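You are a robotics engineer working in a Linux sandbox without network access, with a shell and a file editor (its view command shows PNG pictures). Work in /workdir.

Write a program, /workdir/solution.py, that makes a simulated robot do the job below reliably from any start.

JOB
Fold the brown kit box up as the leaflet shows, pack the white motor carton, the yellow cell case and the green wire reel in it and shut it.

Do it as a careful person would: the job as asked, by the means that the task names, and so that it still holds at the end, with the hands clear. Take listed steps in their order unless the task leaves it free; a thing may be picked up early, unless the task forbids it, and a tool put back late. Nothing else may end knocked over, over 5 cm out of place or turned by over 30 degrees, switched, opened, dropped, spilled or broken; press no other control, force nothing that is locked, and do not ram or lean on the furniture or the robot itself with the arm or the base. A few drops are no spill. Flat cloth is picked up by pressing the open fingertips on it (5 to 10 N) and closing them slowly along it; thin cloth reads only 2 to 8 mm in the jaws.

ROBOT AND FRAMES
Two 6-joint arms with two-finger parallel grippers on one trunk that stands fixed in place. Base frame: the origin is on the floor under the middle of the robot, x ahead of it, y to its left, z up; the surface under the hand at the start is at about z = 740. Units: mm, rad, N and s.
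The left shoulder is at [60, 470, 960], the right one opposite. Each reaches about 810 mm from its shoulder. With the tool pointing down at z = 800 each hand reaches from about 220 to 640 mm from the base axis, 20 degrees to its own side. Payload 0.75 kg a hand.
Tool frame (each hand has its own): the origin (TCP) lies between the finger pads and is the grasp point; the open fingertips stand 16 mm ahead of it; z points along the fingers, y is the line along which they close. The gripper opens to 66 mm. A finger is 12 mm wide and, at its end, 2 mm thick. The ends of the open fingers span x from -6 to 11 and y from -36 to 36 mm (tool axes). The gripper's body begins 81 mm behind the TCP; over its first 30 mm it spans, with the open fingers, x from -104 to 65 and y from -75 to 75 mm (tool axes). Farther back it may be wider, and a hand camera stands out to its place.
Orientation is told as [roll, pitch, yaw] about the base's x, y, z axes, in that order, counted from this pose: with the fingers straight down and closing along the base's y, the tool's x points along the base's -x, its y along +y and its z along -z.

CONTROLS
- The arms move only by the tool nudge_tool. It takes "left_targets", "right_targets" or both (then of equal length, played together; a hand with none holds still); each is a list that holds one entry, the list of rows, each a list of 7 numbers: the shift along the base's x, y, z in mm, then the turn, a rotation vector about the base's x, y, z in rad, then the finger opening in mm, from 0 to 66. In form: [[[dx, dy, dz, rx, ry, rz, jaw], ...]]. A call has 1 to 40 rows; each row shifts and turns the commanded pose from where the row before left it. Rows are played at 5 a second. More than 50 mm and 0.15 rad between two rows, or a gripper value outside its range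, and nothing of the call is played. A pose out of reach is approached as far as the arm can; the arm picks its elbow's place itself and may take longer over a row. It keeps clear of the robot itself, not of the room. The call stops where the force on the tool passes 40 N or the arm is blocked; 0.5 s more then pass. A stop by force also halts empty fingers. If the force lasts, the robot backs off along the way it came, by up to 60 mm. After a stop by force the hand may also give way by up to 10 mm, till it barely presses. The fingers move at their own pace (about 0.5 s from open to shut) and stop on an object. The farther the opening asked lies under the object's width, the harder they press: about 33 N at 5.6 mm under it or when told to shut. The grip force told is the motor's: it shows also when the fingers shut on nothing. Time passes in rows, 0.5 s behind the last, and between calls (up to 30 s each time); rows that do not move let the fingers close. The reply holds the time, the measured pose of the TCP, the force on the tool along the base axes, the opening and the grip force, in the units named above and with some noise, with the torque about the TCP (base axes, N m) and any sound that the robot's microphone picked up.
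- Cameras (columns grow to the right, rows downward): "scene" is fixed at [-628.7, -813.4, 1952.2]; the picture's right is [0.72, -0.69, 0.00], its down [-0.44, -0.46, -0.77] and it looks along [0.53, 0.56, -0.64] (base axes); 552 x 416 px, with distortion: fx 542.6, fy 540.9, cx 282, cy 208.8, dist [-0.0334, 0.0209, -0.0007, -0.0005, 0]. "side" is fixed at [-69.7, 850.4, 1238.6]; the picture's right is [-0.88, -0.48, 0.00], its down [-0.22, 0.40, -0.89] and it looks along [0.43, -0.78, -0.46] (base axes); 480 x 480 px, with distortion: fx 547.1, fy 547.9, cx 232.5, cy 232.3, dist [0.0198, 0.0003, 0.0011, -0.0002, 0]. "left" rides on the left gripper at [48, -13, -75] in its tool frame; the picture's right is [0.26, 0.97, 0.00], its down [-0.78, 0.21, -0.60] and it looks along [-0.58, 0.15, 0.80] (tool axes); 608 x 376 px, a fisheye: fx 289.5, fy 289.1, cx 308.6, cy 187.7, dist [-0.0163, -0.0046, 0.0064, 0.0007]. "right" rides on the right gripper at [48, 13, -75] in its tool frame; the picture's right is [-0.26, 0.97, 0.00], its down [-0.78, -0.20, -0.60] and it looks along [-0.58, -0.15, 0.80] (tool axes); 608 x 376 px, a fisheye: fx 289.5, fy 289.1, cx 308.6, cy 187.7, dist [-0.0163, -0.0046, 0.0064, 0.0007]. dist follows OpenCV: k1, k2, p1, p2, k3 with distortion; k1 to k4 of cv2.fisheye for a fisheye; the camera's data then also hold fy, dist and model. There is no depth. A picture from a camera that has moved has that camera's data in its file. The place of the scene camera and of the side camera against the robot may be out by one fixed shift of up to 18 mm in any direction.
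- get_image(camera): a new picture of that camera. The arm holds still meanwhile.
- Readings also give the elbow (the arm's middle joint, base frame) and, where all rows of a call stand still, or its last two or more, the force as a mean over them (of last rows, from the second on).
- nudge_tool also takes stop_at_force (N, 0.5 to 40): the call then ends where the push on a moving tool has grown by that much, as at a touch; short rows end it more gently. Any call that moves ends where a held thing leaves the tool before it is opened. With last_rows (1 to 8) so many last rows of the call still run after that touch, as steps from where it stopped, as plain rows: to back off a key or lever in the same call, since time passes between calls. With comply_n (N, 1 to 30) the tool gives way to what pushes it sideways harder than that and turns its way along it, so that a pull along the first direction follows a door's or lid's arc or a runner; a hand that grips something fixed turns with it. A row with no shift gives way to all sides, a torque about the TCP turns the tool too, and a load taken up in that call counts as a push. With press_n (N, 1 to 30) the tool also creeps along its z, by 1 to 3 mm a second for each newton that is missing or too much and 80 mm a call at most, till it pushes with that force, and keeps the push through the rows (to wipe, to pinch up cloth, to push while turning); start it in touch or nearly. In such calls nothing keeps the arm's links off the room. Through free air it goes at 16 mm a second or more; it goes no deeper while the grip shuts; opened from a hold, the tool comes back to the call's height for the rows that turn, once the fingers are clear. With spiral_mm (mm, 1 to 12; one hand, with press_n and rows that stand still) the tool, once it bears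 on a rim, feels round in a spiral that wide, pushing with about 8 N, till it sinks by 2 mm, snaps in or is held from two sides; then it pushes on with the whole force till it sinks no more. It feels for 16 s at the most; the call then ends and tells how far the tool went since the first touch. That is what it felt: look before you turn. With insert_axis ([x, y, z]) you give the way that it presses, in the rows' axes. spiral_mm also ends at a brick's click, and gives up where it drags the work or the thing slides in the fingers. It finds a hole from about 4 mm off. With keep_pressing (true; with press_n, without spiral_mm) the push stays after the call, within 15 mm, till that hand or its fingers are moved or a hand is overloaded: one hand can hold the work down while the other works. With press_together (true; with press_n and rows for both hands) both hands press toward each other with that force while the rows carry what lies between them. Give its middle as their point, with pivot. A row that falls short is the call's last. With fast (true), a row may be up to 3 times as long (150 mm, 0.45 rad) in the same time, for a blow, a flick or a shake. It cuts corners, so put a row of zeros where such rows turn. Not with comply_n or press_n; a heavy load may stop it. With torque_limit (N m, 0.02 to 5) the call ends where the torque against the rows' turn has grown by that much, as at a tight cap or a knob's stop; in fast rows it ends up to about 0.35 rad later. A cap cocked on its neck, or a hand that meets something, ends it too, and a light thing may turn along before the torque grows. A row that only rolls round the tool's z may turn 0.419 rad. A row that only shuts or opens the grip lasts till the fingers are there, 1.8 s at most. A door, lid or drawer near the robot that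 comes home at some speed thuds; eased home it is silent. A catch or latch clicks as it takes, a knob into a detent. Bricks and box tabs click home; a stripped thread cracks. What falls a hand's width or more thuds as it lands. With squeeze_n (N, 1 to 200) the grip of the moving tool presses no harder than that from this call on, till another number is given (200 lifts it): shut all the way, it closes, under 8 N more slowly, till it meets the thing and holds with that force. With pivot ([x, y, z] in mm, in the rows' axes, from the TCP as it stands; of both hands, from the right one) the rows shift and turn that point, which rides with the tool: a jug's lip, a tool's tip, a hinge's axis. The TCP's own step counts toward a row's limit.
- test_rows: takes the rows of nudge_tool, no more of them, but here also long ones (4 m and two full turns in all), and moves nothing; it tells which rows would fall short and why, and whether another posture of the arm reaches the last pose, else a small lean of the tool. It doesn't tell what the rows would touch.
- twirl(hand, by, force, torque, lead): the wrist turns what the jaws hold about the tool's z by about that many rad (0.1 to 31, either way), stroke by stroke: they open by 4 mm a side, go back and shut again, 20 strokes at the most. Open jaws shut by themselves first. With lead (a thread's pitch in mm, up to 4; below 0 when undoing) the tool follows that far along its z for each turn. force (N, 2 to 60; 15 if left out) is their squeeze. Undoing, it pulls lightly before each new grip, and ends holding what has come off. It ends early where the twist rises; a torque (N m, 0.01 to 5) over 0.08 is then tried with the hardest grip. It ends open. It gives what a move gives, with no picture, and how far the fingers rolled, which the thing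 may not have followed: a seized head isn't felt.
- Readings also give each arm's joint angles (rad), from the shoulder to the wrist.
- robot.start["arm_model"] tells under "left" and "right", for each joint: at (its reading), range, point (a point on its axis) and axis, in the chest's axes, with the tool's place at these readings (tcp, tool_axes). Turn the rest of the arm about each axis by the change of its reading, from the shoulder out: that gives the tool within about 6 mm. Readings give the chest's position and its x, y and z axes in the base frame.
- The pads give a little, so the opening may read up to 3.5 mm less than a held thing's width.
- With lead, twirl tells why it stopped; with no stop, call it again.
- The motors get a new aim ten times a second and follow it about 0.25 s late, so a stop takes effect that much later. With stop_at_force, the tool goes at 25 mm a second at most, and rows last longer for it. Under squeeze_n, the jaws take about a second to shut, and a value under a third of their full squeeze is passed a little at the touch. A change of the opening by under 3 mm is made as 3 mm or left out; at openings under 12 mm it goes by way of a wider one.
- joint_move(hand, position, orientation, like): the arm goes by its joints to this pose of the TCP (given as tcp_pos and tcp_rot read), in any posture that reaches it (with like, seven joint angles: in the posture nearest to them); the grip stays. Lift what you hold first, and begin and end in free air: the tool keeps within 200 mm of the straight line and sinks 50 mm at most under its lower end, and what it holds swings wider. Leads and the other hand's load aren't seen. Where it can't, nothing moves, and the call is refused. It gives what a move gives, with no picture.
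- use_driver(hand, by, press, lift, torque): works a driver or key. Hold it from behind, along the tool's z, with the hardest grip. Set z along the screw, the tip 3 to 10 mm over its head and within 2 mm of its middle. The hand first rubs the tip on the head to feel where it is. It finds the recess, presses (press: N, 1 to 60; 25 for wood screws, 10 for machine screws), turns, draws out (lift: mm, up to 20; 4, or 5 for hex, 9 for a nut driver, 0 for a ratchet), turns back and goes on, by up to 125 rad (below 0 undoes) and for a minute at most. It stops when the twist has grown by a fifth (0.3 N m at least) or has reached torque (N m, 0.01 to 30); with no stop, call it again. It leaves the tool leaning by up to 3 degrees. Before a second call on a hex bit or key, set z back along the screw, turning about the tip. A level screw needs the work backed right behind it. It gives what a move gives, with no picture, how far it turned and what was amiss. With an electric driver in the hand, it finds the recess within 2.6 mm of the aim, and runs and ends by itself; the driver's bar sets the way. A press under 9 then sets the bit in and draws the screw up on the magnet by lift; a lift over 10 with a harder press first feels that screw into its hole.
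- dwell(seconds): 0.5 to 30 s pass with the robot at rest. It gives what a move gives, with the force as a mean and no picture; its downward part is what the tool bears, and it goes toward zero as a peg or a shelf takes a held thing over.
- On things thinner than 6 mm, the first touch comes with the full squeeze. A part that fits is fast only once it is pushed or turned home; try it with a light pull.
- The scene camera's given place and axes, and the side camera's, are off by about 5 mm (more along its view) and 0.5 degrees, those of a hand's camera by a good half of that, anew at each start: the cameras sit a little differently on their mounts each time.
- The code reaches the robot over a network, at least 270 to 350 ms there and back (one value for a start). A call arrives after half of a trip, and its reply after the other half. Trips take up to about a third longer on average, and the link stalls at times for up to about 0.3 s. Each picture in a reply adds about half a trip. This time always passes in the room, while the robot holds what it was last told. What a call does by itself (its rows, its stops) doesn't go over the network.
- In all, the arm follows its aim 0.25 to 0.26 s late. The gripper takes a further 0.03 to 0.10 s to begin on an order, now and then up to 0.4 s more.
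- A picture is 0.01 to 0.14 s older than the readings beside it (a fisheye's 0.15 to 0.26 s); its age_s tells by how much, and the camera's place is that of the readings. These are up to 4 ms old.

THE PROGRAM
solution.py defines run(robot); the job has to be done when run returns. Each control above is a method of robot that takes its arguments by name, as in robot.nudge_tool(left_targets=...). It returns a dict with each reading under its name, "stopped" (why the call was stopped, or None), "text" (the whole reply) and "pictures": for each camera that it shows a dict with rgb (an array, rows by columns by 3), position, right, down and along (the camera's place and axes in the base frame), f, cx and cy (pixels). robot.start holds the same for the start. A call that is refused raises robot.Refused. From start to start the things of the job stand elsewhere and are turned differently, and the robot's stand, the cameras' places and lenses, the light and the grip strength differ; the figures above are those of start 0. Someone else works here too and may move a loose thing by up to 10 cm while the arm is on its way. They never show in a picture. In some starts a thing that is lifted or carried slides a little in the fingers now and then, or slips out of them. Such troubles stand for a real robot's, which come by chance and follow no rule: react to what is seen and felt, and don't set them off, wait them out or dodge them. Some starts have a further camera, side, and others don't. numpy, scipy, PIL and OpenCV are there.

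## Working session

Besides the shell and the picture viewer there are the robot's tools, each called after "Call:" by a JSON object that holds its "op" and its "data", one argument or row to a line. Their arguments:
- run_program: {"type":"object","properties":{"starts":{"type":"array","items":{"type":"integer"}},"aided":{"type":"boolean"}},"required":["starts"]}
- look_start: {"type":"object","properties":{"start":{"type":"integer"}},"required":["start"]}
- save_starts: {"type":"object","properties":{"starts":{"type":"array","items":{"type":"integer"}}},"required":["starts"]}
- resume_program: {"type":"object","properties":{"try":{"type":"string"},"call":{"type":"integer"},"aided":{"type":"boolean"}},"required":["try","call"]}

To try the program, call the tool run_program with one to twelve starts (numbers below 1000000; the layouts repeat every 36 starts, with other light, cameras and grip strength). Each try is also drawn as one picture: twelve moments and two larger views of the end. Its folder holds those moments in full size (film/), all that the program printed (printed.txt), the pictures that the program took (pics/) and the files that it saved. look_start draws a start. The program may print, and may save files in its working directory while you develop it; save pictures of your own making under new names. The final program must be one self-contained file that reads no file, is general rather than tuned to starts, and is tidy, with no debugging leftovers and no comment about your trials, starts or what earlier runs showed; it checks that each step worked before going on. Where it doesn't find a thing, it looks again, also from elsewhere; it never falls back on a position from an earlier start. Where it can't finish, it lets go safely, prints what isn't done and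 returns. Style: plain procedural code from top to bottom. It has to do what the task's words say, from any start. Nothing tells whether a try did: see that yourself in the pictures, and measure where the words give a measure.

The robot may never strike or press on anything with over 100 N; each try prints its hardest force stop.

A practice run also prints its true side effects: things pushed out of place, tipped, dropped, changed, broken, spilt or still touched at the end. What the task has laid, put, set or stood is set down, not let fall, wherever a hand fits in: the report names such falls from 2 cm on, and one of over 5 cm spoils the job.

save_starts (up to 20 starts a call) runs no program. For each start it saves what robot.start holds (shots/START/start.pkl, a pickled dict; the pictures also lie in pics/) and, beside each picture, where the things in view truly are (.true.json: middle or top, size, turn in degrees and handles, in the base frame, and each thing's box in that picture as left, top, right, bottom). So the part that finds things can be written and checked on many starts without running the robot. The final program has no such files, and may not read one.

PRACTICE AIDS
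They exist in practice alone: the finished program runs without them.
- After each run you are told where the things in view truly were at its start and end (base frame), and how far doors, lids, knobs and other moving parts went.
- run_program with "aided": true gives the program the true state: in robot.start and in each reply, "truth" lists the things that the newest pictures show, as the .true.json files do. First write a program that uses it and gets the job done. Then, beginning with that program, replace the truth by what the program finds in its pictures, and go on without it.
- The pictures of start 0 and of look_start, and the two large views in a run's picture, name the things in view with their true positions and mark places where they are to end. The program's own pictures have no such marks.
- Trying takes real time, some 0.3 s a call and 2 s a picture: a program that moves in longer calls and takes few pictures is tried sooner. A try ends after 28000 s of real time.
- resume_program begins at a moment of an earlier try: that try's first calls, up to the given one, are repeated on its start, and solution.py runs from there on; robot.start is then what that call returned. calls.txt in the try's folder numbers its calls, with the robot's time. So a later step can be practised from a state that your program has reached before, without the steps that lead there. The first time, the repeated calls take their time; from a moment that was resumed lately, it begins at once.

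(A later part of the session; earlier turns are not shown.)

```bash
cd /workdir; cat src/p6_fold.py src/p8_run.py
```

```text
# ---------------------------------------------------------------- folding

WORK = {'x': 408.0, 'y': 60.0, 'yaw': 180.0}        # where the tray is folded and the lid is raised
LID_WORK = {'x': 400.0, 'y': 150.0, 'yaw': 180.0}   # where the lid's flaps are folded
TRAY = {'x': 450.0, 'y': 15.0, 'yaw': 90.0}         # where the tray is packed and shut, its lid toward the robot

# For each flap: the hand that bends it and its lean, a point of its crease, its outward heading, its length, and
# where the other hand holds the blank down.
FLAPS = {'side+': ('right', (-90, 24), (86.5, 24), 0, 49, (-56, -16)),
         'side-': ('left', (90, 26), (-86.5, -24), 180, 49, (56, 16)),
         'inner': ('left', (180, 3), (0, -147.4), -90, 45.6, (0, 10)),
         'wing+': ('right', (-90, 24), (82, 260), 0, 40.5, (-50, 210)),
         'wing-': ('right', (-90, 24), (-82, 260), 180, 40.5, (52, 210)),
         'flap': ('right', (180, 3), (-28, 313.5), 90, 40.2, (0, 172))}


def pose(tip, axes, jaw, push=(0, 0, 0), at=TIP):
    """A pose of a path, given in the box frame."""
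    return world(tip), turned(axes), jaw, turned(np.array(push, float)), at


def lies_at(goal, mm, degrees):
    return max(abs(BOX['x'] - goal['x']), abs(BOX['y'] - goal['y'])) < mm and abs(wrapped(BOX['yaw'] - goal['yaw'])) < degrees


def drag_blank():
    """Slides the blank to the work place under the shut fingertips of both hands."""
    def finger(hand, spot, z, force=0, drag=(0, 0, 0)):
        leant = eased(hand, world([*spot, z]), turned(lean(100 * SIDE[hand], 10, 90 * SIDE[hand])))
        return (*leant, 0, force * (0.55 * np.array(drag) - [0, 0, 1]))

    def awkward(hand, spot):
        """Prefers the middle of the bottom or of the lid, over the table and within easy reach."""
        tip = world([*spot, 0])
        far = np.hypot(*(tip - shoulder(hand))[:2])
        return abs(spot[0]) + abs(spot[1] - 87 + 122 * SIDE[hand]) + 5 * max(0, 330 - tip[0]) + 3 * max(0, far - 590)

    spots = {hand: min(((x, y) for x in range(-60, 61, 15) for y in ys), key=lambda spot: awkward(hand, spot))
             for hand, ys in (('left', (-35, -65, -115) if BOX['side+'] < 40 else (-25,)), ('right', (150, 180, 210)))}
    for hand in SIDE:
        travel({hand: finger(hand, spots[hand], 25)})
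    follow({hand: [finger(hand, spots[hand], *key) for key in ((14,), (7,), (3, 3), (3, 6), (3, 6))] for hand in SIDE},
           squeeze_n=200)
    paths = {hand: [] for hand in SIDE}
    for place in poses_between(dict(BOX), WORK):
        before = {hand: world([*spots[hand], 3]) for hand in SIDE}
        BOX.update(place)
        for hand in SIDE:
            paths[hand].append(finger(hand, spots[hand], 3, 6, unit(world([*spots[hand], 3]) - before[hand])))
    follow({hand: paths[hand] + paths[hand][-1:] * 2 + [finger(hand, spots[hand], z) for z in (3, 12, 40, 70)]
            for hand in SIDE})


def pin(hand, spot, axes, force):
    """Holds the blank down with shut fingertips."""
    travel({hand: pose([*spot, 25], axes, 0)})
    follow({hand: [pose([*spot, z], axes, 0, (0, 0, -push))
                   for z, push in ((14, 0), (7, 0), (3, 0), (3, 4), (3, 8), (3, force), (3, force))]}, squeeze_n=200)


def start_flap(name):
    """Breaks the crease of a flat flap: one pad pushes on its edge, then the hand pinches it and rolls inward."""
    hand, leaning, crease, outward, length, _ = FLAPS[name]
    frame, apart, most = turn('z', outward), length + 16, 36 if name == 'inner' else 24

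    def at(roll, clear=0, rise=0, inward=0, down=0, jaw=16):
        """The inner fingertip 16 mm inside the crease and the outer one at the edge, the lower one on its ground."""
        rolled = frame @ turn('y', -roll)
        half, axes = rolled @ [apart / 2, 0, 0], rolled @ frame.T @ lean(*leaning)
        z = max(3, -apart * heading(roll)[1]) + 5 * heading(leaning[1])[1] + rise
        return pose(np.r_[crease, z] + frame @ [clear - 16, 0, 0] + half, axes, min(length + jaw, 66),
                    frame @ [-inward, 0, -down], TIP + axes.T @ half * np.clip(-roll / 2 - 0.5, -1, 1))

    travel({hand: at(-6, 9, 25)})
    follow({hand: [at(-6, 9, rise) for rise in (14, 8, 3)] + [at(-6, clear, -2, 0, 2) for clear in (6, 4, 2, 0)]
            + [at(-6, 0, -2, inward, 2) for inward in (2, 4, 6, 7, 7)]}, squeeze_n=200)
    landing = ((-4.5, -2, 2), (-3, -1, 2), (-1.5, 0, 2), (0, 0, 3), (1, 0, 7))
    follow({hand: [at(roll, 0, rise, 7, down) for roll, rise, down in landing]
            + [at(2, 0, 0, 9, 13, jaw) for jaw in (16, 4, 4, 4, 4)]
            + [at(roll, 0, 0, 9, 13, 4) for roll in np.r_[3.5:most:1.5, most, most]]}, squeeze_n=13)
    if LINK['reply'][real(hand) + '_gripper_force'] < 4:
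        raise Trouble(f'the {name} panel slipped from the fingers')
    BOX[name] = 13
    follow({hand: [at(most * (1 + 2 * share) / 3, 0, 0, 9 * share, 13 * share, 4) for share in (0.8, 0.5, 0.2, 0)]
            + [at(most / 3, clear, rise, 0, 0, 22) for clear, rise in ((0, 1), (0, 1), (3, 3), (8, 8), (10, 22))]})


def overbend(angle):
    """How far a crease has to be bent to come to rest at this angle."""
    return angle / 0.6 + 12


def bend_flap(name, peak):
    """One pad bends a flap over to the peak angle, while the other hand holds the blank."""
    hand, leaning, crease, outward, length, spot = FLAPS[name]
    frame, origin = turn('z', outward), np.r_[crease, 1.5]
    rolled = frame @ turn('y', 6)
    axes = rolled @ frame.T @ lean(*leaning)

    def at(angle, clear=0, share=1, rise=0):
        """The outer pad on the flap at this angle, or clear outside it, with a share of the force that it takes."""
        (c, s), arm, apart = heading(angle), length - 8, np.interp(angle, [40, 95], [60, 18])
        if angle < 90:
            x, z = length * c + 1.5 * s, max(length * s - 1.5 * c - 8, -1)
            push = [-share * np.interp(angle, [30, 70], [9, 3.5]), 0, 0]
        else:
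            x, z = arm * c + 1.5 * s, arm * s - 1.5 * c
            force = share * ((1.25 * angle + 22) / arm + (length > 45) * np.interp(angle, [125, 145], [0, 8]))
            push = [-force * s, 0, force * c]
        half = rolled @ [apart / 2, 0, 0]
        return pose(origin + frame @ [x + clear, 0, z + 5 * heading(leaning[1])[1] + rise] - half, axes, apart,
                    frame @ push, TIP + axes.T @ half)

    pin(OTHER[hand], spot, lean(-90 * SIDE[hand], 38, -40 * SIDE[hand] * np.sign(spot[0])), 16)
    if BOX[name] < 8:
        start_flap(name)
    first, angles = BOX[name], np.r_[12:36:3, 36:130:6, 130:peak:2, peak, peak]
    travel({hand: at(first, 10, 0, 25)}, TABLE + (30 if first == 13 else 105))
    approach = ((10, 0, 14), (10, 0, 6), (9, 0, 1), (6, 0, 0), (3, 0, 0), (0, 0.1, 0), (0, 0.3, 0))
    follow({hand: [at(first, *key) for key in approach]
            + [at(angle, 0, min(1, 0.3 + (angle - first) / 16)) for angle in angles[(angles > first) & (angles <= peak)]]},
           squeeze_n=200)
    LINK['robot'].dwell(seconds=2)
    BOX[name] = 0.6 * (peak - 12)
    BOX.update({ear: -38 for ear in PANELS if PANELS[ear][0] == name})
    back = 95 if peak > 130 else 0.6 * peak
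    follow({hand: [at(angle, 0, (angle - back) / (peak - back)) for angle in np.linspace(peak, back, 9)[1:]]
            + [at(back, clear, 0, rise) for clear, rise in ((6, 0), (10, 2), (11, 12), (11, 30), (11, 55))]})
    lift(OTHER[hand], 70)


def fold_ear(name, peak):
    """Pinches an ear of an upright side wall from above and turns it in."""
    sx, sy = 1 if name[-1] == '+' else -1, -1 if name.startswith('front') else 1
    hand, radius = ('left', 42) if sy < 0 else ('right', 39)
    pin(OTHER[hand], (0, 225 if sy < 0 else -165), lean(100 * sy, 10, 90 * sy), 8)

    def at(angle, jaw, z=30):
        tip = np.array([86.5 * sx, 88 * sy, 0]) + turn('z', angle * sx * sy) @ [0, sy * radius, z]
        return (*eased(hand, world(tip), turned(lean((90 + max(angle, -10)) * sx * sy, 0))), jaw)

    found, first = np.clip(BOX[name], -30, 90), np.clip(BOX[name], -10, 90)
    travel({hand: at(found, 56, 70)})
    follow({hand: [at(found, 56, z) for z in (55, 42, 30, 30)] + [at(first, jaw) for jaw in (50, 30, 0, 0, 0)]}, squeeze_n=200)
    if not 1 < gap(hand) < 8:
        raise Trouble(f'the {name} panel is not between the fingers')
    follow({hand: [at(angle, 0) for angle in np.r_[np.linspace(first, peak, 24)[1:], peak]]})
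    LINK['robot'].dwell(seconds=2)
    BOX[name] = 88
    follow({hand: [at(angle, 0) for angle in np.linspace(peak, 88, 9)[1:]] + [at(88, 24, z) for z in (30, 30, 45, 65, 90)]})
    lift(OTHER[hand])


def roll_front(attempt):
    """Raises the front wall, rolls its inner wall over the ears and presses its tabs home."""
    def at(inside, z, tilt, apart, inward=0, up=0, jaw=None):
        """The left hand's inner fingertip so far inside the front crease, the hand leaning out by tilt."""
        rolled = turn('x', tilt)
        half, axes = rolled @ [0, apart / 2, 0], rolled @ lean(180, 3)
        return pose([-45, inside - 91.5, z] - half, axes, apart if jaw is None else jaw, (0, inward, up),
                    TIP + axes.T @ half)

    def ridge(z, force=0):
        """The right hand's lower fingertip on the fold over the far tab."""
        axes = lean(225, 37, -90)
        return pose([66, -85.5, z] + 2 * np.sign(axes[2, 1]) * axes[:, 1], axes, 0, (0, 0, -force))

    pin('right', (0, 25), lean(-90, 35, -90), 14)
    if BOX['front'] + BOX['inner'] < 8:
        start_flap('inner')
    travel({'left': at(-120, 12, 31, 0)})
    follow({'left': [at(-118, 6, 31, 0), at(-114, 3, 31, 0), at(-109, 2.5, 31, 0)] + [at(*key) for key in between(
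        [(-105, 2.5, 31, 0, 1, 0), (-98, 6, 33, 0, 3, 0), (-90, 22, 35, 0, 3, 0), (-79, 40, 35, 0, 2, 0),
         (-60, 55, 35, 0, 2, 0), (-38, 63, 35, 0, 1, 0)], 3)]}, squeeze_n=200)
    BOX.update(front=52, top=39, inner=79)
    follow({'left': [at(*key) for key in between(
        [(-38, 63, 35, 0, 1, 0), (-30, 67, 30, 25, 1, 0), (-22, 70, 25, 50, 1, 0), (-22, 70, 25, 50, 1, 0),
         (0, 72, 20, 50, 1, 0), (16, 68, 20, 50, 1, -1), (27, 60, 20, 50, 1, -2), (30, 52, 20, 48, 0, -3),
         (30, 44, 18, 40, 0, -4), (28, 36, 15, 34, 0, -4), (25, 29, 10, 28, 0, -3), (21, 24, 5, 22, 0, -2)], 3)]})
    LINK['heard'] = ''
    follow({'left': [at(inside, z, 0, apart, 0, -3, 0) for inside, z, apart in ((18, 21, 19), (15, 19, 16), (12, 18, 13))]
            + [at(8.4, z, 0, 10, 0, -force, 0) for z, force in ((18, 3), (18, 3), (16, 6), (15, 9), (14, 12), (13, 14))]})
    follow({'left': [at(8.4, 14, 0, 10, 0, -6, 0)] * 2})
    lift('right', 75)
    travel({'right': ridge(75)}, 815)
    follow({'right': [ridge(*key) for key in ((68,), (62,), (58,), (56, 4), (55, 8), (54, 12), (53, 16), (52, 18),
                                              (51, 21), (51, 23), (51, 23))]})
    follow({'left': [at(8.4, z, 0, 10, jaw=14) for z in (14, 14, 14, 17, 20, 20, 20, 20)]})
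    if LINK['heard'].count('click') >= 2:
        BOX.update(front=90, top=90, inner=89)
    follow({'left': [at(8.4, z, 0, 10, jaw=jaw) for z, jaw in ((20, 30), (20, 30), (20, 50), (40, 50), (65, 50), (85, 50))]})
    lift('right')


def on_lid(back, lid, along, outside=0):
    """A point so far along the lid and outside it, with the back wall and the lid at these angles."""
    c, s = heading(back + lid)
    return np.r_[0, [91.5, 1.5] + 49.1 * heading(back) + along * np.array([c, s]) + outside * np.array([s, -c])]


def tipped(point, angle):
    return turn('x', angle) @ np.add(point, [0, 93, 0]) - [0, 93, 0]


def on_front_wall(tilt, z=22, jaw=0, angle=0):
    return pose(tipped([50, -88, z], angle), turn('x', angle) @ lean(180, tilt), jaw)


def take_front_wall(tilt):
    travel({'left': on_front_wall(tilt, 75, 40)})
    follow({'left': [on_front_wall(tilt, z, jaw) for z, jaw in ((58, 40), (40, 40), (28, 40), (22, 40), (22, 20),
                                                                 (22, 0), (22, 0), (22, 0))]}, squeeze_n=200)
    if not 5 < gap('left') < 14:
        raise Trouble('the front wall is not between the fingers')


def leave_front_wall(tilt):
    follow({'left': [on_front_wall(tilt, z, 34) for z in (22, 22, 22, 40, 60, 85)]})


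def raise_lid(attempt):
    """Tips the tray by its front wall so that a finger gets under the lid, and creases back wall and lid upward."""
    def under(angle, back, lid, clear=0):
        tilt = np.interp(angle + back + lid, [30, 80], [45, 35])
        slope = max(angle + back + lid, 114 - tilt)
        edge = tipped(on_lid(back, lid, 173, 1.5), angle)
        return pose(edge + np.r_[-10, (clear + 2) * heading(slope - 90) - 18 * heading(slope)], lean(-105, tilt, 90), 0)

    take_front_wall(4)
    follow({'left': [on_front_wall(4, angle=angle) for angle in np.linspace(0, 22, 8)]})
    travel({'right': under(22, -6, -3, 35)}, 900)
    keys = between([(22, -6, -3, 35), (22, -6, -3, 0), (22, 6, 4, 0), (18, 22, 10, 0), (10, 42, 12, 0), (3, 66, 12, 0),
                    (0, 90, 14, 0), (0, 90, 30, 0), (0, 90, 47, 0)], 4)
    follow({'right': [under(*key) for key in keys], 'left': [on_front_wall(4, angle=key[0]) for key in keys]})
    BOX.update(back=38, lid=18)
    follow({'right': [under(0, *key) for key in between([(90, 47, 0), (72, 34, 0), (52, 20, 0), (44, 18, 45)], 4)]})
    lift('right')
    leave_front_wall(4)


def slide_tray(goal):
    take_front_wall(20)
    path = []
    for place in poses_between(dict(BOX), goal, 14):
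        BOX.update(place)
        path.append(on_front_wall(20))
    follow({'left': path + path[-1:]})
    leave_front_wall(20)


# ---------------------------------------------------------------- the job

def let_go():
    """Puts back what a hand carries, opens the fingers a little and lifts both hands clear."""
    for hand in SIDE:
        load, ARM[hand]['load'] = ARM[hand]['load'], None
        try:
            if load:
                travel({hand: (*load, 0)}, TABLE + 74)
            if aim(hand)[0][2] < TABLE + 220:
                lift(hand, 70, min(66, gap(hand) + 12))
        except Trouble as why:
            print(f'letting go with the {real(hand)} hand: {why}')


def work(what, done, step, changed=(), tries=3):
    """Does a step, with a fresh look after each go, until the pictures show that it has worked."""
    for attempt in range(tries):
        if done():
            return
        try:
            step(attempt)
        except Trouble as why:
            print(f'{what}: {why}')
            let_go()
        look(*changed)
    if not done():
        raise Trouble(f'{what} did not work')


def bring_to(place):
    work('sliding the box into place', lambda: lies_at(place, 14, 4),
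         lambda _: slide_tray(place) if BOX['front'] > 80 else drag_blank(), tries=7)


def fold(place, what, done, step, changed, tries=4):
    """Like work, with the box brought to the place before each go."""
    work(what, done, lambda attempt: bring_to(place) or step(attempt), changed, tries)


def fold_flap(place, name, angle, least):
    fold(place, f'folding the {name} panel', lambda: BOX[name] > least,
         lambda _: bend_flap(name, overbend(angle + 3 * (BOX[name] > 0.8 * least))),
         [name] + [ear for ear in PANELS if PANELS[ear][0] == name], 7)


def fold_tray():
    for name in ('side+', 'side-'):
        fold_flap(WORK, name, 89, 84)
    for name in ('front ear+', 'front ear-', 'back ear+', 'back ear-'):
        fold(WORK, f'folding the {name} panel', lambda: BOX[name] > 78, lambda attempt: fold_ear(name, 155 + 4 * attempt), [name])
    fold(WORK, 'rolling the front wall', lambda: BOX['front'] > 80 and BOX['top'] + BOX['inner'] > 165, roll_front, ['front'], 6)


def crease_lid():
    for name in ('wing+', 'wing-'):
        fold_flap(LID_WORK, name, 53, 44)
    fold_flap(LID_WORK, 'flap', 91, 84)
    fold(WORK, 'raising the lid', lambda: BOX['back'] > 28, raise_lid, ['back', 'lid'])
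    bring_to(TRAY)


def shut():
    work('lowering the lid', lambda: BOX['back'] > 80 and BOX['lid'] > 60, lambda attempt: lower_lid(), ['lid'])
    work('tucking the flap in', lambda: BOX['lid'] > 86, lambda attempt: tuck_flap(), ['lid'])


def run(robot):
    LINK.update(robot=robot, reply=robot.start, heard='')
    take_over(1)
    try:
        clear_the_way(calibrate())
        fold_tray()
        crease_lid()
        pack()
        shut()
        print('The box is folded, packed and shut.')
    except Trouble as why:
        let_go()
        print(f'Not done: {why}.')
```

```bash
cd /workdir; cat src/p3_see.py src/p4_find.py src/p5_look.py
```

```text
# ---------------------------------------------------------------- the box as a model of hinged panels

def cut_blank():
    """For each panel: parent, hinge point, hinge axis, outline, and its edges (o free, h hinge, c cut, - unused)."""
    panels = {
        'base': (None, None, None, [(86.5, -91.5), (86.5, 91.5), (-86.5, 91.5), (-86.5, -91.5)], '----'),
        'front': ('base', (0, -91.5), (-1, 0), [(87.5, -91.5), (-87.5, -91.5), (-87.5, -140.5), (87.5, -140.5)],
                  'hc-c'),
        'top': ('front', (0, -140.5), (-1, 0), [(83, -140.5), (-83, -140.5), (-83, -147.4), (83, -147.4)], '----'),
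        'inner': ('top', (0, -147.4), (-1, 0),
                  [(83, -147.4), (-83, -147.4), (-80, -193), (-64, -193), (-63, -196), (-31, -196), (-30, -193),
                   (30, -193), (31, -196), (63, -196), (64, -193), (80, -193)], '-oo-o-o-o-oo'),
        'back': ('base', (0, 91.5), (1, 0), [(-87.5, 91.5), (87.5, 91.5), (87.5, 140.6), (-87.5, 140.6)], 'hc-c'),
        'lid': ('back', (0, 140.6), (1, 0), [(-82, 140.2), (82, 140.2), (82, 313.5), (-82, 313.5)], 'h---'),
        'flap': ('lid', (0, 313.5), (1, 0), [(-76, 313.5), (76, 313.5), (66, 353.7), (-66, 353.7)], 'hooo')}
    for s, end in ((1, '+'), (-1, '-')):
        for name, parent, point, axis, outline, edges in (
                ('side', 'base', (86.5, 0), (0, -1), [(86.5, 88), (86.5, -88), (135.5, -88), (135.5, 88)], 'h-o-'),
                ('front ear', 'side' + end, (0, -88), (-1, 0),
                 [(133.5, -87.3), (89.5, -87.3), (89.5, -147.5), (122.5, -147.5), (133.5, -127)], 'hcooo'),
                ('back ear', 'side' + end, (0, 88), (1, 0),
                 [(89.5, 88), (134, 88), (134, 126), (122.5, 144.5), (89.5, 144.5)], 'hoooc'),
                ('wing', 'lid', (82, 0), (0, -1),
                 [(82, 304), (82, 147), (95, 151), (110.5, 167.5), (122.5, 190), (122.5, 293)], 'h-oooo')):
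            outline = [(s * x, y) for x, y in outline]
            if s < 0:
                outline, edges = outline[1::-1] + outline[:1:-1], edges[0] + edges[:0:-1]
            panels[name + end] = (parent, (s * point[0], point[1]), (axis[0], s * axis[1]), outline, edges)
    return panels


def edge_marks():
    """Points along the blank's edges: their panel, flat place, outward normal and kind of edge."""
    lines = [('top', (80, -147), (-80, -147), 'h'), ('front', (80, -140), (-80, -140), 'h'),
             ('base', (30, -84.6), (64, -84.6), 'c'), ('base', (-64, -84.6), (-30, -84.6), 'c')]
    for name, (_, _, _, outline, edges) in PANELS.items():
        lines += [(name, a, b, kind) for a, b, kind in zip(outline, outline[1:] + outline[:1], edges) if kind != '-']
    marks = []
    for name, a, b, kind in lines:
        along = np.subtract(b, a)
        count = max(1, int(np.linalg.norm(along) / 8))
        marks += [(list(PANELS).index(name), np.r_[a + along * (i + 0.5) / count, 0],
                   unit([along[1], -along[0], 0]), kind) for i in range(count)]
    return [np.array(column) for column in zip(*marks)]


def panel_map():
    """The flat blank at 1 mm a cell, about cell (400, 400): each cell holds its panel's number, or 255."""
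    cells = np.full((800, 800), 255, np.uint8)
    for number, panel in enumerate(PANELS.values()):
        cv2.fillPoly(cells, [np.int32(np.round(panel[3])) + 400], number)
    return cells


PANELS = cut_blank()
MARK_PANEL, MARK_AT, MARK_OUT, MARK_KIND = edge_marks()
PANEL_MAP = panel_map()


def placed(box):
    """For each panel the rotation and the shift that take its flat middle plane to the base frame."""
    tilted = turn('x', box.get('roll', 0)) @ turn('y', box.get('pitch', 0))
    frames = {'base': (tilted @ turn('z', box['yaw']), np.array([box['x'], box['y'], TABLE + 1.5 + box.get('z', 0)]))}
    for name, (parent, point, axis, _, _) in list(PANELS.items())[1:]:
        axes, origin = frames[parent]
        fold, point = rotation(np.r_[axis, 0] * np.radians(box.get(name, 0))), np.r_[point, 0]
        frames[name] = axes @ fold, origin + axes @ (point - fold @ point)
    return [np.array(column) for column in zip(*frames.values())]


def world(point):
    return turn('z', BOX['yaw']) @ np.asarray(point, float) + [BOX['x'], BOX['y'], TABLE]


def turned(axes):
    return turn('z', BOX['yaw']) @ axes


def local(point, box=BOX):
    return (point - np.array([box['x'], box['y'], TABLE])) @ turn('z', box['yaw'])


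# ---------------------------------------------------------------- pictures

def nominal_mount(hand):
    """The camera's place and axes in the tool frame; in the mirrored world its axes are mirrored too."""
    real = SIDE[hand] * LINK['mirror']
    flip = np.diag([1, LINK['mirror'], 1])
    return flip @ [48.2, -12.85 * real, -75.1], flip @ turn('z', 90 - 14.85 * real) @ turn('x', -36.62)


def camera_pose(hand, q, calibration):
    """Where the camera truly is: the calibration holds six joint offsets and the mount's shift and turn."""
    tcp, tool = forward(hand, q + calibration[:6])
    place, axes = nominal_mount(hand)
    return tcp + tool @ (place + calibration[6:9]), tool @ rotation(calibration[9:]) @ axes


def project(view, points):
    ray = (points - view['eye']) @ view['axes']
    radius = np.hypot(ray[..., 0], ray[..., 1]) + 1e-9
    angle = np.minimum(np.arctan2(radius, ray[..., 2]), 1.5)
    scale = angle * np.polyval(np.r_[view['dist'][::-1], 1], angle ** 2) / radius
    return ray[..., :2] * scale[..., None] * view['focal'] + view['centre']


def sample(image, pixels):
    """The image at these pixels; zero outside it."""
    grid = np.float32(pixels).reshape(len(pixels), -1, 2)
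    return cv2.remap(image, grid, None, cv2.INTER_LINEAR).reshape(pixels.shape[:-1] + image.shape[2:])


def table_points(xs, ys, z=TABLE):
    return np.stack(np.meshgrid(xs, ys, [z], indexing='ij'), -1)[:, :, 0]


def make_view(hand, picture):
    """A picture with its camera's pose, its colours against the table's, and its edge filters."""
    flip = np.diag([1, LINK['mirror'], 1])
    place, axes = nominal_mount(hand)
    tool = flip @ np.array([picture['right'], picture['down'], picture['along']]).T @ axes.T
    q = inverse(hand, flip @ picture['position'] - tool @ place, tool, ARM[hand]['q'])
    view = {'hand': hand, 'q': q, 'dist': np.array(picture['dist']), 'focal': (picture['f'], picture['fy']),
            'centre': (picture['cx'], picture['cy'])}
    view['eye'], view['axes'] = camera_pose(hand, q, ARM[hand]['calibration'])

    logs = np.log(np.float32(picture['rgb']) + 4)
    red, green, blue = cv2.split(cv2.GaussianBlur(logs, (0, 0), 0.9))
    colours = np.dstack([(red + green + blue) / 3, red - blue, red + blue - 2 * green])
    if 'table' not in ARM[hand]:
        seen = sample(colours, project(view, table_points(np.arange(300, 560, 8), np.arange(-460, 500, 8))))
        ARM[hand]['table'] = np.median(seen[seen[..., 0] > np.percentile(seen[..., 0], 98) - 0.7], 0)
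    view['light'], view['warmth'], view['hue'] = cv2.split(np.float32(colours - ARM[hand]['table']))

    brightest = ARM[hand]['brightest'] = np.maximum(ARM[hand]['brightest'], view['light'] + view['warmth'])
    view['clear'] = cv2.erode(np.float32(brightest > -0.9), np.ones((9, 9)), borderValue=0)
    brown = np.float32((np.abs(view['warmth']) < 0.22) & (view['light'] > -1.1))
    view['brown'] = cv2.erode(cv2.morphologyEx(brown, cv2.MORPH_CLOSE, np.ones((7, 7))), np.ones((9, 9))) * view['clear']

    def derivative(image, blur, dx, dy):
        return cv2.Sobel(cv2.GaussianBlur(image, (0, 0), blur), -1, dx, dy, ksize=3) / (8 if dx + dy == 1 else 4)

    light = logs.mean(2)
    view['slopes'] = np.dstack([derivative(image, blur, *order) for image, blur in ((light, 0.8), (view['hue'], 1.3))
                                for order in ((1, 0), (0, 1))])
    view['bends'] = np.dstack([derivative(light, 1.2, *order) for order in ((2, 0), (1, 1), (0, 2))])
    return view


# ---------------------------------------------------------------- finding the box in pictures

def visible_marks(view, box):
    """The edge marks that no panel hides: their numbers, their places on their panels, and whether they lie flat."""
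    axes, origins = placed(box)
    own = axes[MARK_PANEL]
    points = np.einsum('nij,nj->ni', own, MARK_AT) + origins[MARK_PANEL]
    to_eye = np.einsum('nji,nj->ni', own, view['eye'] - points)
    flat = (np.einsum('nj,j->n', own[:, :, 2], axes[0, :, 2]) > 0.995) & (points[:, 2] < origins[0, 2] + 25)
    fold = np.array([box.get(name, 0) for name in PANELS])[MARK_PANEL]
    face = np.sign(to_eye[:, 2])
    outline = (MARK_KIND == 'o') | (MARK_KIND == 'c') & ~flat
    spots = MARK_AT.copy()
    spots[:, 2] = face * np.where(outline & ((to_eye * MARK_OUT).sum(1) > 0), -1.0, 1.5)
    inside = (MARK_KIND == 'h') & (face > 0)
    spots -= MARK_OUT * (inside * 1.5 * np.tan(np.radians(np.clip(fold, 0, 110)) / 2))[:, None]
    spots += MARK_OUT * ((MARK_KIND == 'c') & flat & (MARK_PANEL > 0))[:, None]
    points = np.einsum('nij,nj->ni', own, spots) + origins[MARK_PANEL]
    eyes = np.einsum('pji,pj->pi', axes, view['eye'] - origins)[:, None]
    ends = np.einsum('pji,pnj->pni', axes, points - origins[:, None])
    share = eyes[..., 2:] / (eyes[..., 2:] - ends[..., 2:] + 1e-9)
    cells = np.clip(eyes + share * (ends - eyes) + 400.5, 0, 799).astype(int)
    numbers = np.arange(len(PANELS))[:, None]
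    hidden = (PANEL_MAP[cells[..., 1], cells[..., 0]] == numbers) & (numbers != MARK_PANEL)
    hidden &= (share[..., 0] > 0) & (share[..., 0] < 1)
    keep = np.flatnonzero(~hidden.any(0))
    return keep, spots[keep], flat[keep], np.abs(fold[keep]) > 12


def mark_pixels(view, frames, keep, spots):
    axes, origins = frames
    return project(view, np.einsum('nij,nj->ni', axes[MARK_PANEL[keep]], spots) + origins[MARK_PANEL[keep]])


def edge_search(view, box, reach):
    """How much the picture looks like each mark's edge, at steps of up to reach pixels across that edge."""
    keep, spots, flat, folded = visible_marks(view, box)
    frames, out, kind = placed(box), MARK_OUT[keep], MARK_KIND[keep][:, None]
    pixels = mark_pixels(view, frames, keep, spots)
    along = mark_pixels(view, frames, keep, spots + np.cross([0, 0, 1], out)) - pixels
    across = unit(along[:, ::-1] * [1, -1])
    across *= np.where(((mark_pixels(view, frames, keep, spots + out) - pixels) * across).sum(1) < 0, -1, 1)[:, None]
    steps = np.arange(-reach, reach + 0.1, 0.5 if reach < 10 else 1.0)
    line = pixels[:, None] + steps[:, None] * across[:, None]
    patch = line[:, :, None] + np.linspace(-4, 4, 5)[:, None] * along[:, None, None]
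    slopes, bends = sample(view['slopes'], patch).mean(2), sample(view['bends'], patch).mean(2)
    nx, ny = across[:, :1], across[:, 1:]
    step = (slopes[..., 0] * nx + slopes[..., 1] * ny) / 0.04
    hue = -(slopes[..., 2] * nx + slopes[..., 3] * ny) / 0.011
    groove = (bends[..., 0] * nx * nx + 2 * bends[..., 1] * nx * ny + bends[..., 2] * ny * ny) / 0.01
    lying = np.where(kind == 'o', 0.5 * np.minimum(np.abs(step), 1.6) + 0.7 * np.clip(hue, -1, 1)
                     + 0.2 * np.clip(step, -1, 1), np.clip(groove / np.where(kind == 'h', 1, 2.5), -1, 1.3))
    raised = np.minimum(np.abs(step), 1.1) + 0.3 * np.clip(hue, 0, 1)
    plain = flat[:, None] | (kind == 'h') & ~folded[:, None]
    valid = np.where(plain, sample(view['brown'], line), sample(view['clear'], line)) > 0.9
    use = (valid.mean(1) > 0.5) & (np.linalg.norm(along, axis=1) > 0.25)
    return {'keep': keep[use], 'spots': spots[use], 'pixels': pixels[use], 'across': across[use], 'steps': steps,
            'match': (np.where(plain, lying, raised) * valid)[use]}


def fit_box(views, box, spread, reaches=(12, 6, 3)):
    """Draws the model's edges onto the pictures'. spread tells which of the box's numbers may change, and how far.

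    Returns the box, the information matrix of those numbers, and how many marks found their edge of how many in view.
    """
    names, prior = list(spread), np.array(list(spread.values()), float) ** -2
    first = np.array([box.get(name, 0.0) for name in names])
    values = first.copy()

    def with_values(numbers):
        return {**box, **dict(zip(names, numbers))}

    for reach in reaches:
        searches = [edge_search(view, with_values(values), reach) for view in views]
        match, steps = np.concatenate([s['match'] for s in searches]), searches[0]['steps']

        def shifts(numbers):
            frames = placed(with_values(numbers))
            return np.concatenate([((mark_pixels(view, frames, s['keep'], s['spots']) - s['pixels']) * s['across']).sum(1)
                                   for view, s in zip(views, searches)])

        slope = np.array([shifts(values + 0.1 * e) / 0.1 for e in np.eye(len(names))]).T
        liking = np.exp(4 * np.minimum(match, 1.1) + 1.5 * match) * (match > 0.15)
        move = np.zeros(len(names))
        for width in np.repeat([0.55 * reach, 0.4 * reach, 0.3 * reach], 3):
            miss = steps - (slope @ move)[:, None]
            weights = liking * np.exp(-0.5 * (miss / width) ** 2)
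            total = weights.sum(1) + 1e-9
            sure = total / (total + 12 * width / (steps[1] - steps[0]))
            mean = (weights * miss).sum(1) / total
            variance = (weights * miss ** 2).sum(1) / total - mean ** 2
            trust = sure / (0.15 * variance + 0.25 + (0.25 * width) ** 2)
            information = slope.T @ (trust[:, None] * slope)
            move += np.linalg.solve(information + np.diag(prior),
                                    slope.T @ (trust * mean) - prior * (values + move - first))
        values = values + move
    return with_values(values), information, sure.sum(), len(sure)


def blank_guesses(views):
    """Likely places of the flat blank, which is a shade darker and less yellow than the table; the best first."""
    xs, ys = np.arange(-160, 1000, 5), np.arange(-700, 760, 5)
    grid = table_points(xs, ys)
    card, weight = 0, 0.05
    for view in views:
        pixels = project(view, grid)
        known = sample(view['brown'], pixels)
        shade = sample(cv2.GaussianBlur(view['hue'] / 0.08 - view['light'] / 0.2, (0, 0), 1), pixels) * known
        shade -= cv2.GaussianBlur(shade, (0, 0), 7) / (cv2.GaussianBlur(known, (0, 0), 7) + 1e-3)
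        share = known * (400 / np.linalg.norm(grid - view['eye'], axis=-1)) ** 4
        card, weight = card + share * np.clip(shade, -0.3, 0.3), weight + share
    blank = np.float32(PANEL_MAP < 255)
    for x, y, _ in MARK_AT[MARK_KIND != 'o']:
        cv2.circle(blank, (int(x) + 400, int(y) + 400), 5, 1.7, -1)
    blank = cv2.GaussianBlur(blank, (0, 0), 6) - cv2.GaussianBlur(blank, (0, 0), 35)
    around = table_points(np.arange(-400, 401, 5), np.arange(-400, 401, 5), 0)
    peaks = []
    for yaw in range(0, 360, 3):
        shape = sample(blank, (around @ turn('z', yaw))[..., :2] + 400)
        _, score, _, (column, row) = cv2.minMaxLoc(cv2.matchTemplate(np.float32(card / weight), shape, cv2.TM_CCORR))
        peaks.append((score, xs[row] + 400.0, ys[column] + 400.0, float(yaw)))
    guesses = []
    for _, x, y, yaw in sorted(peaks, reverse=True):
        if all(abs(wrapped(yaw - other['yaw'])) > 12 for other in guesses):
            guesses.append({'x': x, 'y': y, 'yaw': yaw})
    return guesses[:5]


def blank_in_view(view, box):
    """The flat blank's full pose as one camera sees it, which takes in that camera's own error."""
    spread = {'x': 30, 'y': 30, 'z': 12, 'roll': 3, 'pitch': 3, 'yaw': 5}
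    starts = [{**box, 'x': box['x'] + dx, 'y': box['y'] + dy} for dx, dy in ((0, 0), (14, 0), (-14, 0), (0, 14), (0, -14))]
    return max((fit_box([view], start, spread, (22, 12, 6, 3)) for start in starts), key=lambda fit: fit[2])


# ---------------------------------------------------------------- finding the items in pictures

ITEMS = {'wire reel': (54, 54, 28), 'motor carton': (78, 36, 30), 'cell case': (74, 42, 22)}


def likeness(view, name):
    """For each pixel: above zero where it has one of the item's colours, below zero where it is table or card."""
    light, warmth, hue = view['light'], view['warmth'], view['hue']
    yellow = (warmth > 0.25) & (hue < -0.25)
    green = (hue < -0.3) & (warmth < -0.3)
    blue = (warmth < -0.8) & ~green
    pale = (warmth < -0.2) & (light > -0.9) & ~green & ~blue
    brown = (warmth >= -0.2) & ~yellow & (light > -1.5)
    worth = {'wire reel': (-1, 1.5, -2, 1), 'motor carton': (-1, -1, 1.5, 1), 'cell case': (1.3, -1, -1, 0)}[name]
    return np.float32(np.dot(np.dstack([yellow, green, blue, pale]), worth) - brown) * view['clear']


def item_score(view, like, name, pose, floor):
    """How well an item at (x, y, yaw) would fill what has its colours, with table or card all round; 2 is perfect."""
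    length, width, height = ITEMS[name]
    rim = np.array([heading(a) for a in range(0, 360, 20)]) if name == 'wire reel' else np.array(
        [(1, 1), (-1, 1), (-1, -1), (1, -1)])
    sums = []
    for margin in (0, 6):
        outline = rim * [length / 2 + margin, width / 2 + margin] @ turn('z', -pose[2])[:2, :2] + pose[:2]
        corners = np.concatenate([np.c_[outline, np.full(len(rim), floor + z)] for z in (0, height)])
        hull = cv2.convexHull(np.int32(project(view, corners) * 16))
        mask = cv2.fillConvexPoly(np.zeros(like.shape, np.uint8), hull, 1, shift=4)
        sums.append(np.array([cv2.mean(like, mask)[0] * cv2.countNonZero(mask), cv2.contourArea(hull) / 256 + 1]))
    body, ring = sums[0], sums[1] - sums[0]
    return body[0] / body[1] - ring[0] / ring[1]


def find_item(view, name, near=(450, 0), within=620, floor=TABLE):
    """The item's best (x, y, yaw) within so far of a place, and its score."""
    like = likeness(view, name)
    grid = table_points(near[0] + np.arange(-within, within, 4), near[1] + np.arange(-within, within, 4), floor + 20)
    plan = sample(like, project(view, grid))
    blobs = cv2.GaussianBlur(plan, (0, 0), 4) - cv2.GaussianBlur(plan, (0, 0), 11) + 0.5 * cv2.blur(plan, (7, 7))
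    blobs *= (np.abs(grid[..., 0] - 480) < 290) & (np.linalg.norm(grid - view['eye'], axis=-1) < 750)
    peaks = np.argwhere((blobs == cv2.dilate(blobs, np.ones((15, 15)))) & (blobs > 0.3))
    best = np.r_[near, 0], 0

    def score(pose):
        return item_score(view, like, name, pose, floor)

    for row, column in sorted(peaks.tolist(), key=lambda cell: -blobs[cell[0], cell[1]])[:5]:
        pose = max((np.r_[grid[row, column, :2], yaw] for yaw in range(0, 180, 20)), key=score)
        for size in (10, 10, 6, 6, 4, 4, 2, 2, 1, 1, 0.5):
            for axis in turn('z', -pose[2]) * [size, size, 2 * size]:
                pose = max((pose, pose + axis, pose - axis), key=score)
        best = max(best, (pose, score(pose)), key=lambda found: found[1])
    return best


# ---------------------------------------------------------------- looking

def both_pictures(spots, toward, tilt, distance):
    travel({hand: watching(hand, spots[hand], toward * SIDE[hand], tilt, distance) for hand in SIDE})
    return [take_picture(hand) for hand in SIDE]


def survey():
    """Finds the flat blank on the table, roughly, looking again from elsewhere if need be."""
    views = []
    for x, y, tilt in ((370, 170, 0), (430, 120, 10), (360, 260, -6)):
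        views += both_pictures({hand: (x, y * SIDE[hand]) for hand in SIDE}, 0, tilt, 390)
        for guess in blank_guesses(views):
            fits = [blank_in_view(view, guess) for view in views[-2:]]
            box, _, found, _ = max(fits, key=lambda fit: fit[2] / (fit[3] + 20))
            if any(fit[2] > 0.84 * fit[3] + 5 for fit in fits):
                BOX.clear()
                BOX.update(dict.fromkeys(list(PANELS)[1:], 0.0), x=box['x'], y=box['y'], yaw=box['yaw'])
                return views
    raise Trouble('the flat box was not found')


def fingertip_pixels(view, calibration):
    """Where the outer corners of the open fingertips show, if the camera sits on its mount as the calibration says."""
    place, axes = nominal_mount(view['hand'])
    on_mount = {**view, 'eye': place + calibration[6:9], 'axes': rotation(calibration[9:]) @ axes}
    return project(on_mount, np.array([[7.3, 34.1, 16.1], [7.3, -34.1, 16.1]]))


def fingertips_seen(view):
    """The same corners in the part of the picture that has always been dark."""
    dark, usual = np.argwhere(ARM[view['hand']]['brightest'] < -0.9)[:, ::-1], fingertip_pixels(view, np.zeros(12))
    corners = []
    for corner, opposite in (usual, usual[::-1]):
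        near = dark[np.linalg.norm(dark - corner, axis=1) < 45]
        out = near @ unit(unit(opposite - corner) - [0, 0.8])
        corners.append(near[out > out.max() - 1].mean(0))
    return np.array(corners)


def apparent_pose(view, calibration, place):
    """The pose in which a view, placed as it is, shows the blank, if this calibration and place are the true ones."""
    eye, axes = camera_pose(view['hand'], view['q'], calibration)
    error = view['axes'] @ axes.T
    middle = view['eye'] + error @ (np.r_[place[:2], TABLE + 1.5] - eye) - [0, 0, TABLE + 1.5]
    return np.r_[middle, Rotation.from_matrix(error @ turn('z', place[2])).as_euler('XYZ', degrees=True)]


def solve_calibration(views):
    """Fits both arms' joint offsets, their cameras' mounts and the blank's place; tells how well each view agrees."""
    sightings = []
    for view in views:
        box, information, found, count = blank_in_view(view, BOX)
        if found > 0.82 * count + 5:
            spread = np.linalg.inv(information + np.eye(6) * 1e-4) * 2 + np.diag([0.5, 0.5, 0.5, 0.1, 0.1, 0.1]) ** 2
            pose = np.array([box[name] for name in ('x', 'y', 'z', 'roll', 'pitch', 'yaw')])
            sightings.append((view, pose, np.linalg.inv(np.linalg.cholesky(spread))))
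    usual = np.tile([0.03] * 3 + [0.05] * 3 + [2.5] * 3 + [0.005] * 3, 2)
    fingers = {view['hand']: (view, fingertips_seen(view)) for view in views[:2]}

    def misfits(numbers):
        arms = dict(zip(SIDE, (numbers[:24] * usual).reshape(2, 12)))
        errors = [apparent_pose(view, arms[view['hand']], numbers[24:]) - pose for view, pose, _ in sightings]
        tips = [(fingertip_pixels(view, arms[hand]) - seen).ravel() / 0.2 for hand, (view, seen) in fingers.items()]
        return np.concatenate([numbers[:24], *tips] + [weigh @ np.r_[error[:5], wrapped(error[5])]
                                                       for error, (_, _, weigh) in zip(errors, sightings)])

    result = least_squares(misfits, np.r_[np.zeros(24), BOX['x'], BOX['y'], BOX['yaw']], loss='soft_l1', f_scale=2)
    BOX.update(zip(('x', 'y', 'yaw'), result.x[24:]))
    for hand, calibration in zip(SIDE, (result.x[:24] * usual).reshape(2, 12)):
        ARM[hand]['calibration'] = calibration
    for view in views:
        view['eye'], view['axes'] = camera_pose(view['hand'], view['q'], ARM[view['hand']]['calibration'])
    return [(view['hand'], np.sqrt(np.mean(error ** 2)))
            for (view, _, _), error in zip(sightings, result.fun[32:].reshape(-1, 6))]


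def calibrate():
    """Looks at the flat blank in many postures to learn where the fingertips truly are. Returns the views."""
    for _ in range(3):
        views = survey()
        if abs(wrapped(BOX['yaw'])) < 90:
            take_over(-LINK['mirror'])
            views = survey()
        ends = {'left': world([0, -20, 0]), 'right': world([0, 190, 0])}
        for hand, s in SIDE.items():
            travel({OTHER[hand]: watching(OTHER[hand], (420, -400 * s), 0, 10, 330)})
            views.append(take_picture(OTHER[hand]))
            spot = np.clip(ends[hand][0], 370, 470), s * np.clip(s * ends[hand][1], 40, 220)
            for toward, tilt, roll, distance in ((0, -22, 0, 250), (-45, 0, 0, 300), (-90, 32, 0, 270), (-100, 0, 0, 220),
                                                 (-90, 25, -90, 250), (0, 15, 0, 210), (-90, 25, 90, 250),
                                                 (50, -15, 0, 260), (100, 0, 0, 230), (70, 25, 0, 260)):
                pose = watching(hand, spot, toward * s, tilt, distance, roll * s)
                if comfortable(hand, *pose[:2]) and pose[0][0] > 285:
                    travel({hand: pose})
                    views.append(take_picture(hand))
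        solve_calibration(views)
        agreeing = [hand for hand, misfit in solve_calibration(views) if misfit < 2.5]
        if min(agreeing.count(hand) for hand in SIDE) >= 6:
            LINK['seen'] = dict(BOX)
            return views
    raise Trouble('the cameras could not be calibrated on the flat box')


def post(hand):
    """Where a hand waits, out of the other's way and with the box in view."""
    return watching(hand, (410, 10 + 140 * SIDE[hand]), -90 * SIDE[hand], 18, 400)


def poses_between(start, goal, step=6):
    """The box's places along a slide to the goal."""
    shift = {'x': goal['x'] - start['x'], 'y': goal['y'] - start['y'], 'yaw': wrapped(goal['yaw'] - start['yaw'])}
    count = int((np.hypot(shift['x'], shift['y']) + 2 * abs(shift['yaw'])) / step) + 1
    return [{key: start[key] + k * shift[key] for key in shift} for k in np.linspace(0, 1, count + 1)[1:]]


def match_score(views, box):
    return sum((edge_search(view, box, 2)['match'].max(1).clip(0, 1.1) - 0.55).sum() for view in views)


def settle(views, box, changed):
    """The box that fits the views best, from this first guess on, and the share of its edges that they show."""
    box = fit_box(views, box, {'x': 15, 'y': 15, 'yaw': 4}, (16, 8, 4))[0]
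    for name in changed:
        box = max(({**box, name: angle} for angle in np.arange(-6.0, 120, 3)), key=lambda guess: match_score(views, guess))
    spread = {'x': 10, 'y': 10, 'yaw': 3, **{name: 2 for name in list(PANELS)[1:] if abs(box[name]) > 5}}
    box, _, found, count = fit_box(views, box, spread, (6, 3))
    return box, found / (count + 10)


def look(*changed):
    """Sees the box from both sides and updates its place and its creases; the named creases may stand anyhow."""
    travel({hand: post(hand) for hand in SIDE})
    views, seen = [take_picture(hand) for hand in SIDE], LINK['seen']
    fits = [settle(views, {**BOX, **place}, changed) for place in poses_between(seen, BOX, 18)]
    box, share = max(fits, key=lambda fit: fit[1])
    LINK['seen'] = dict(box)
    BOX.update(box)
    return views
```

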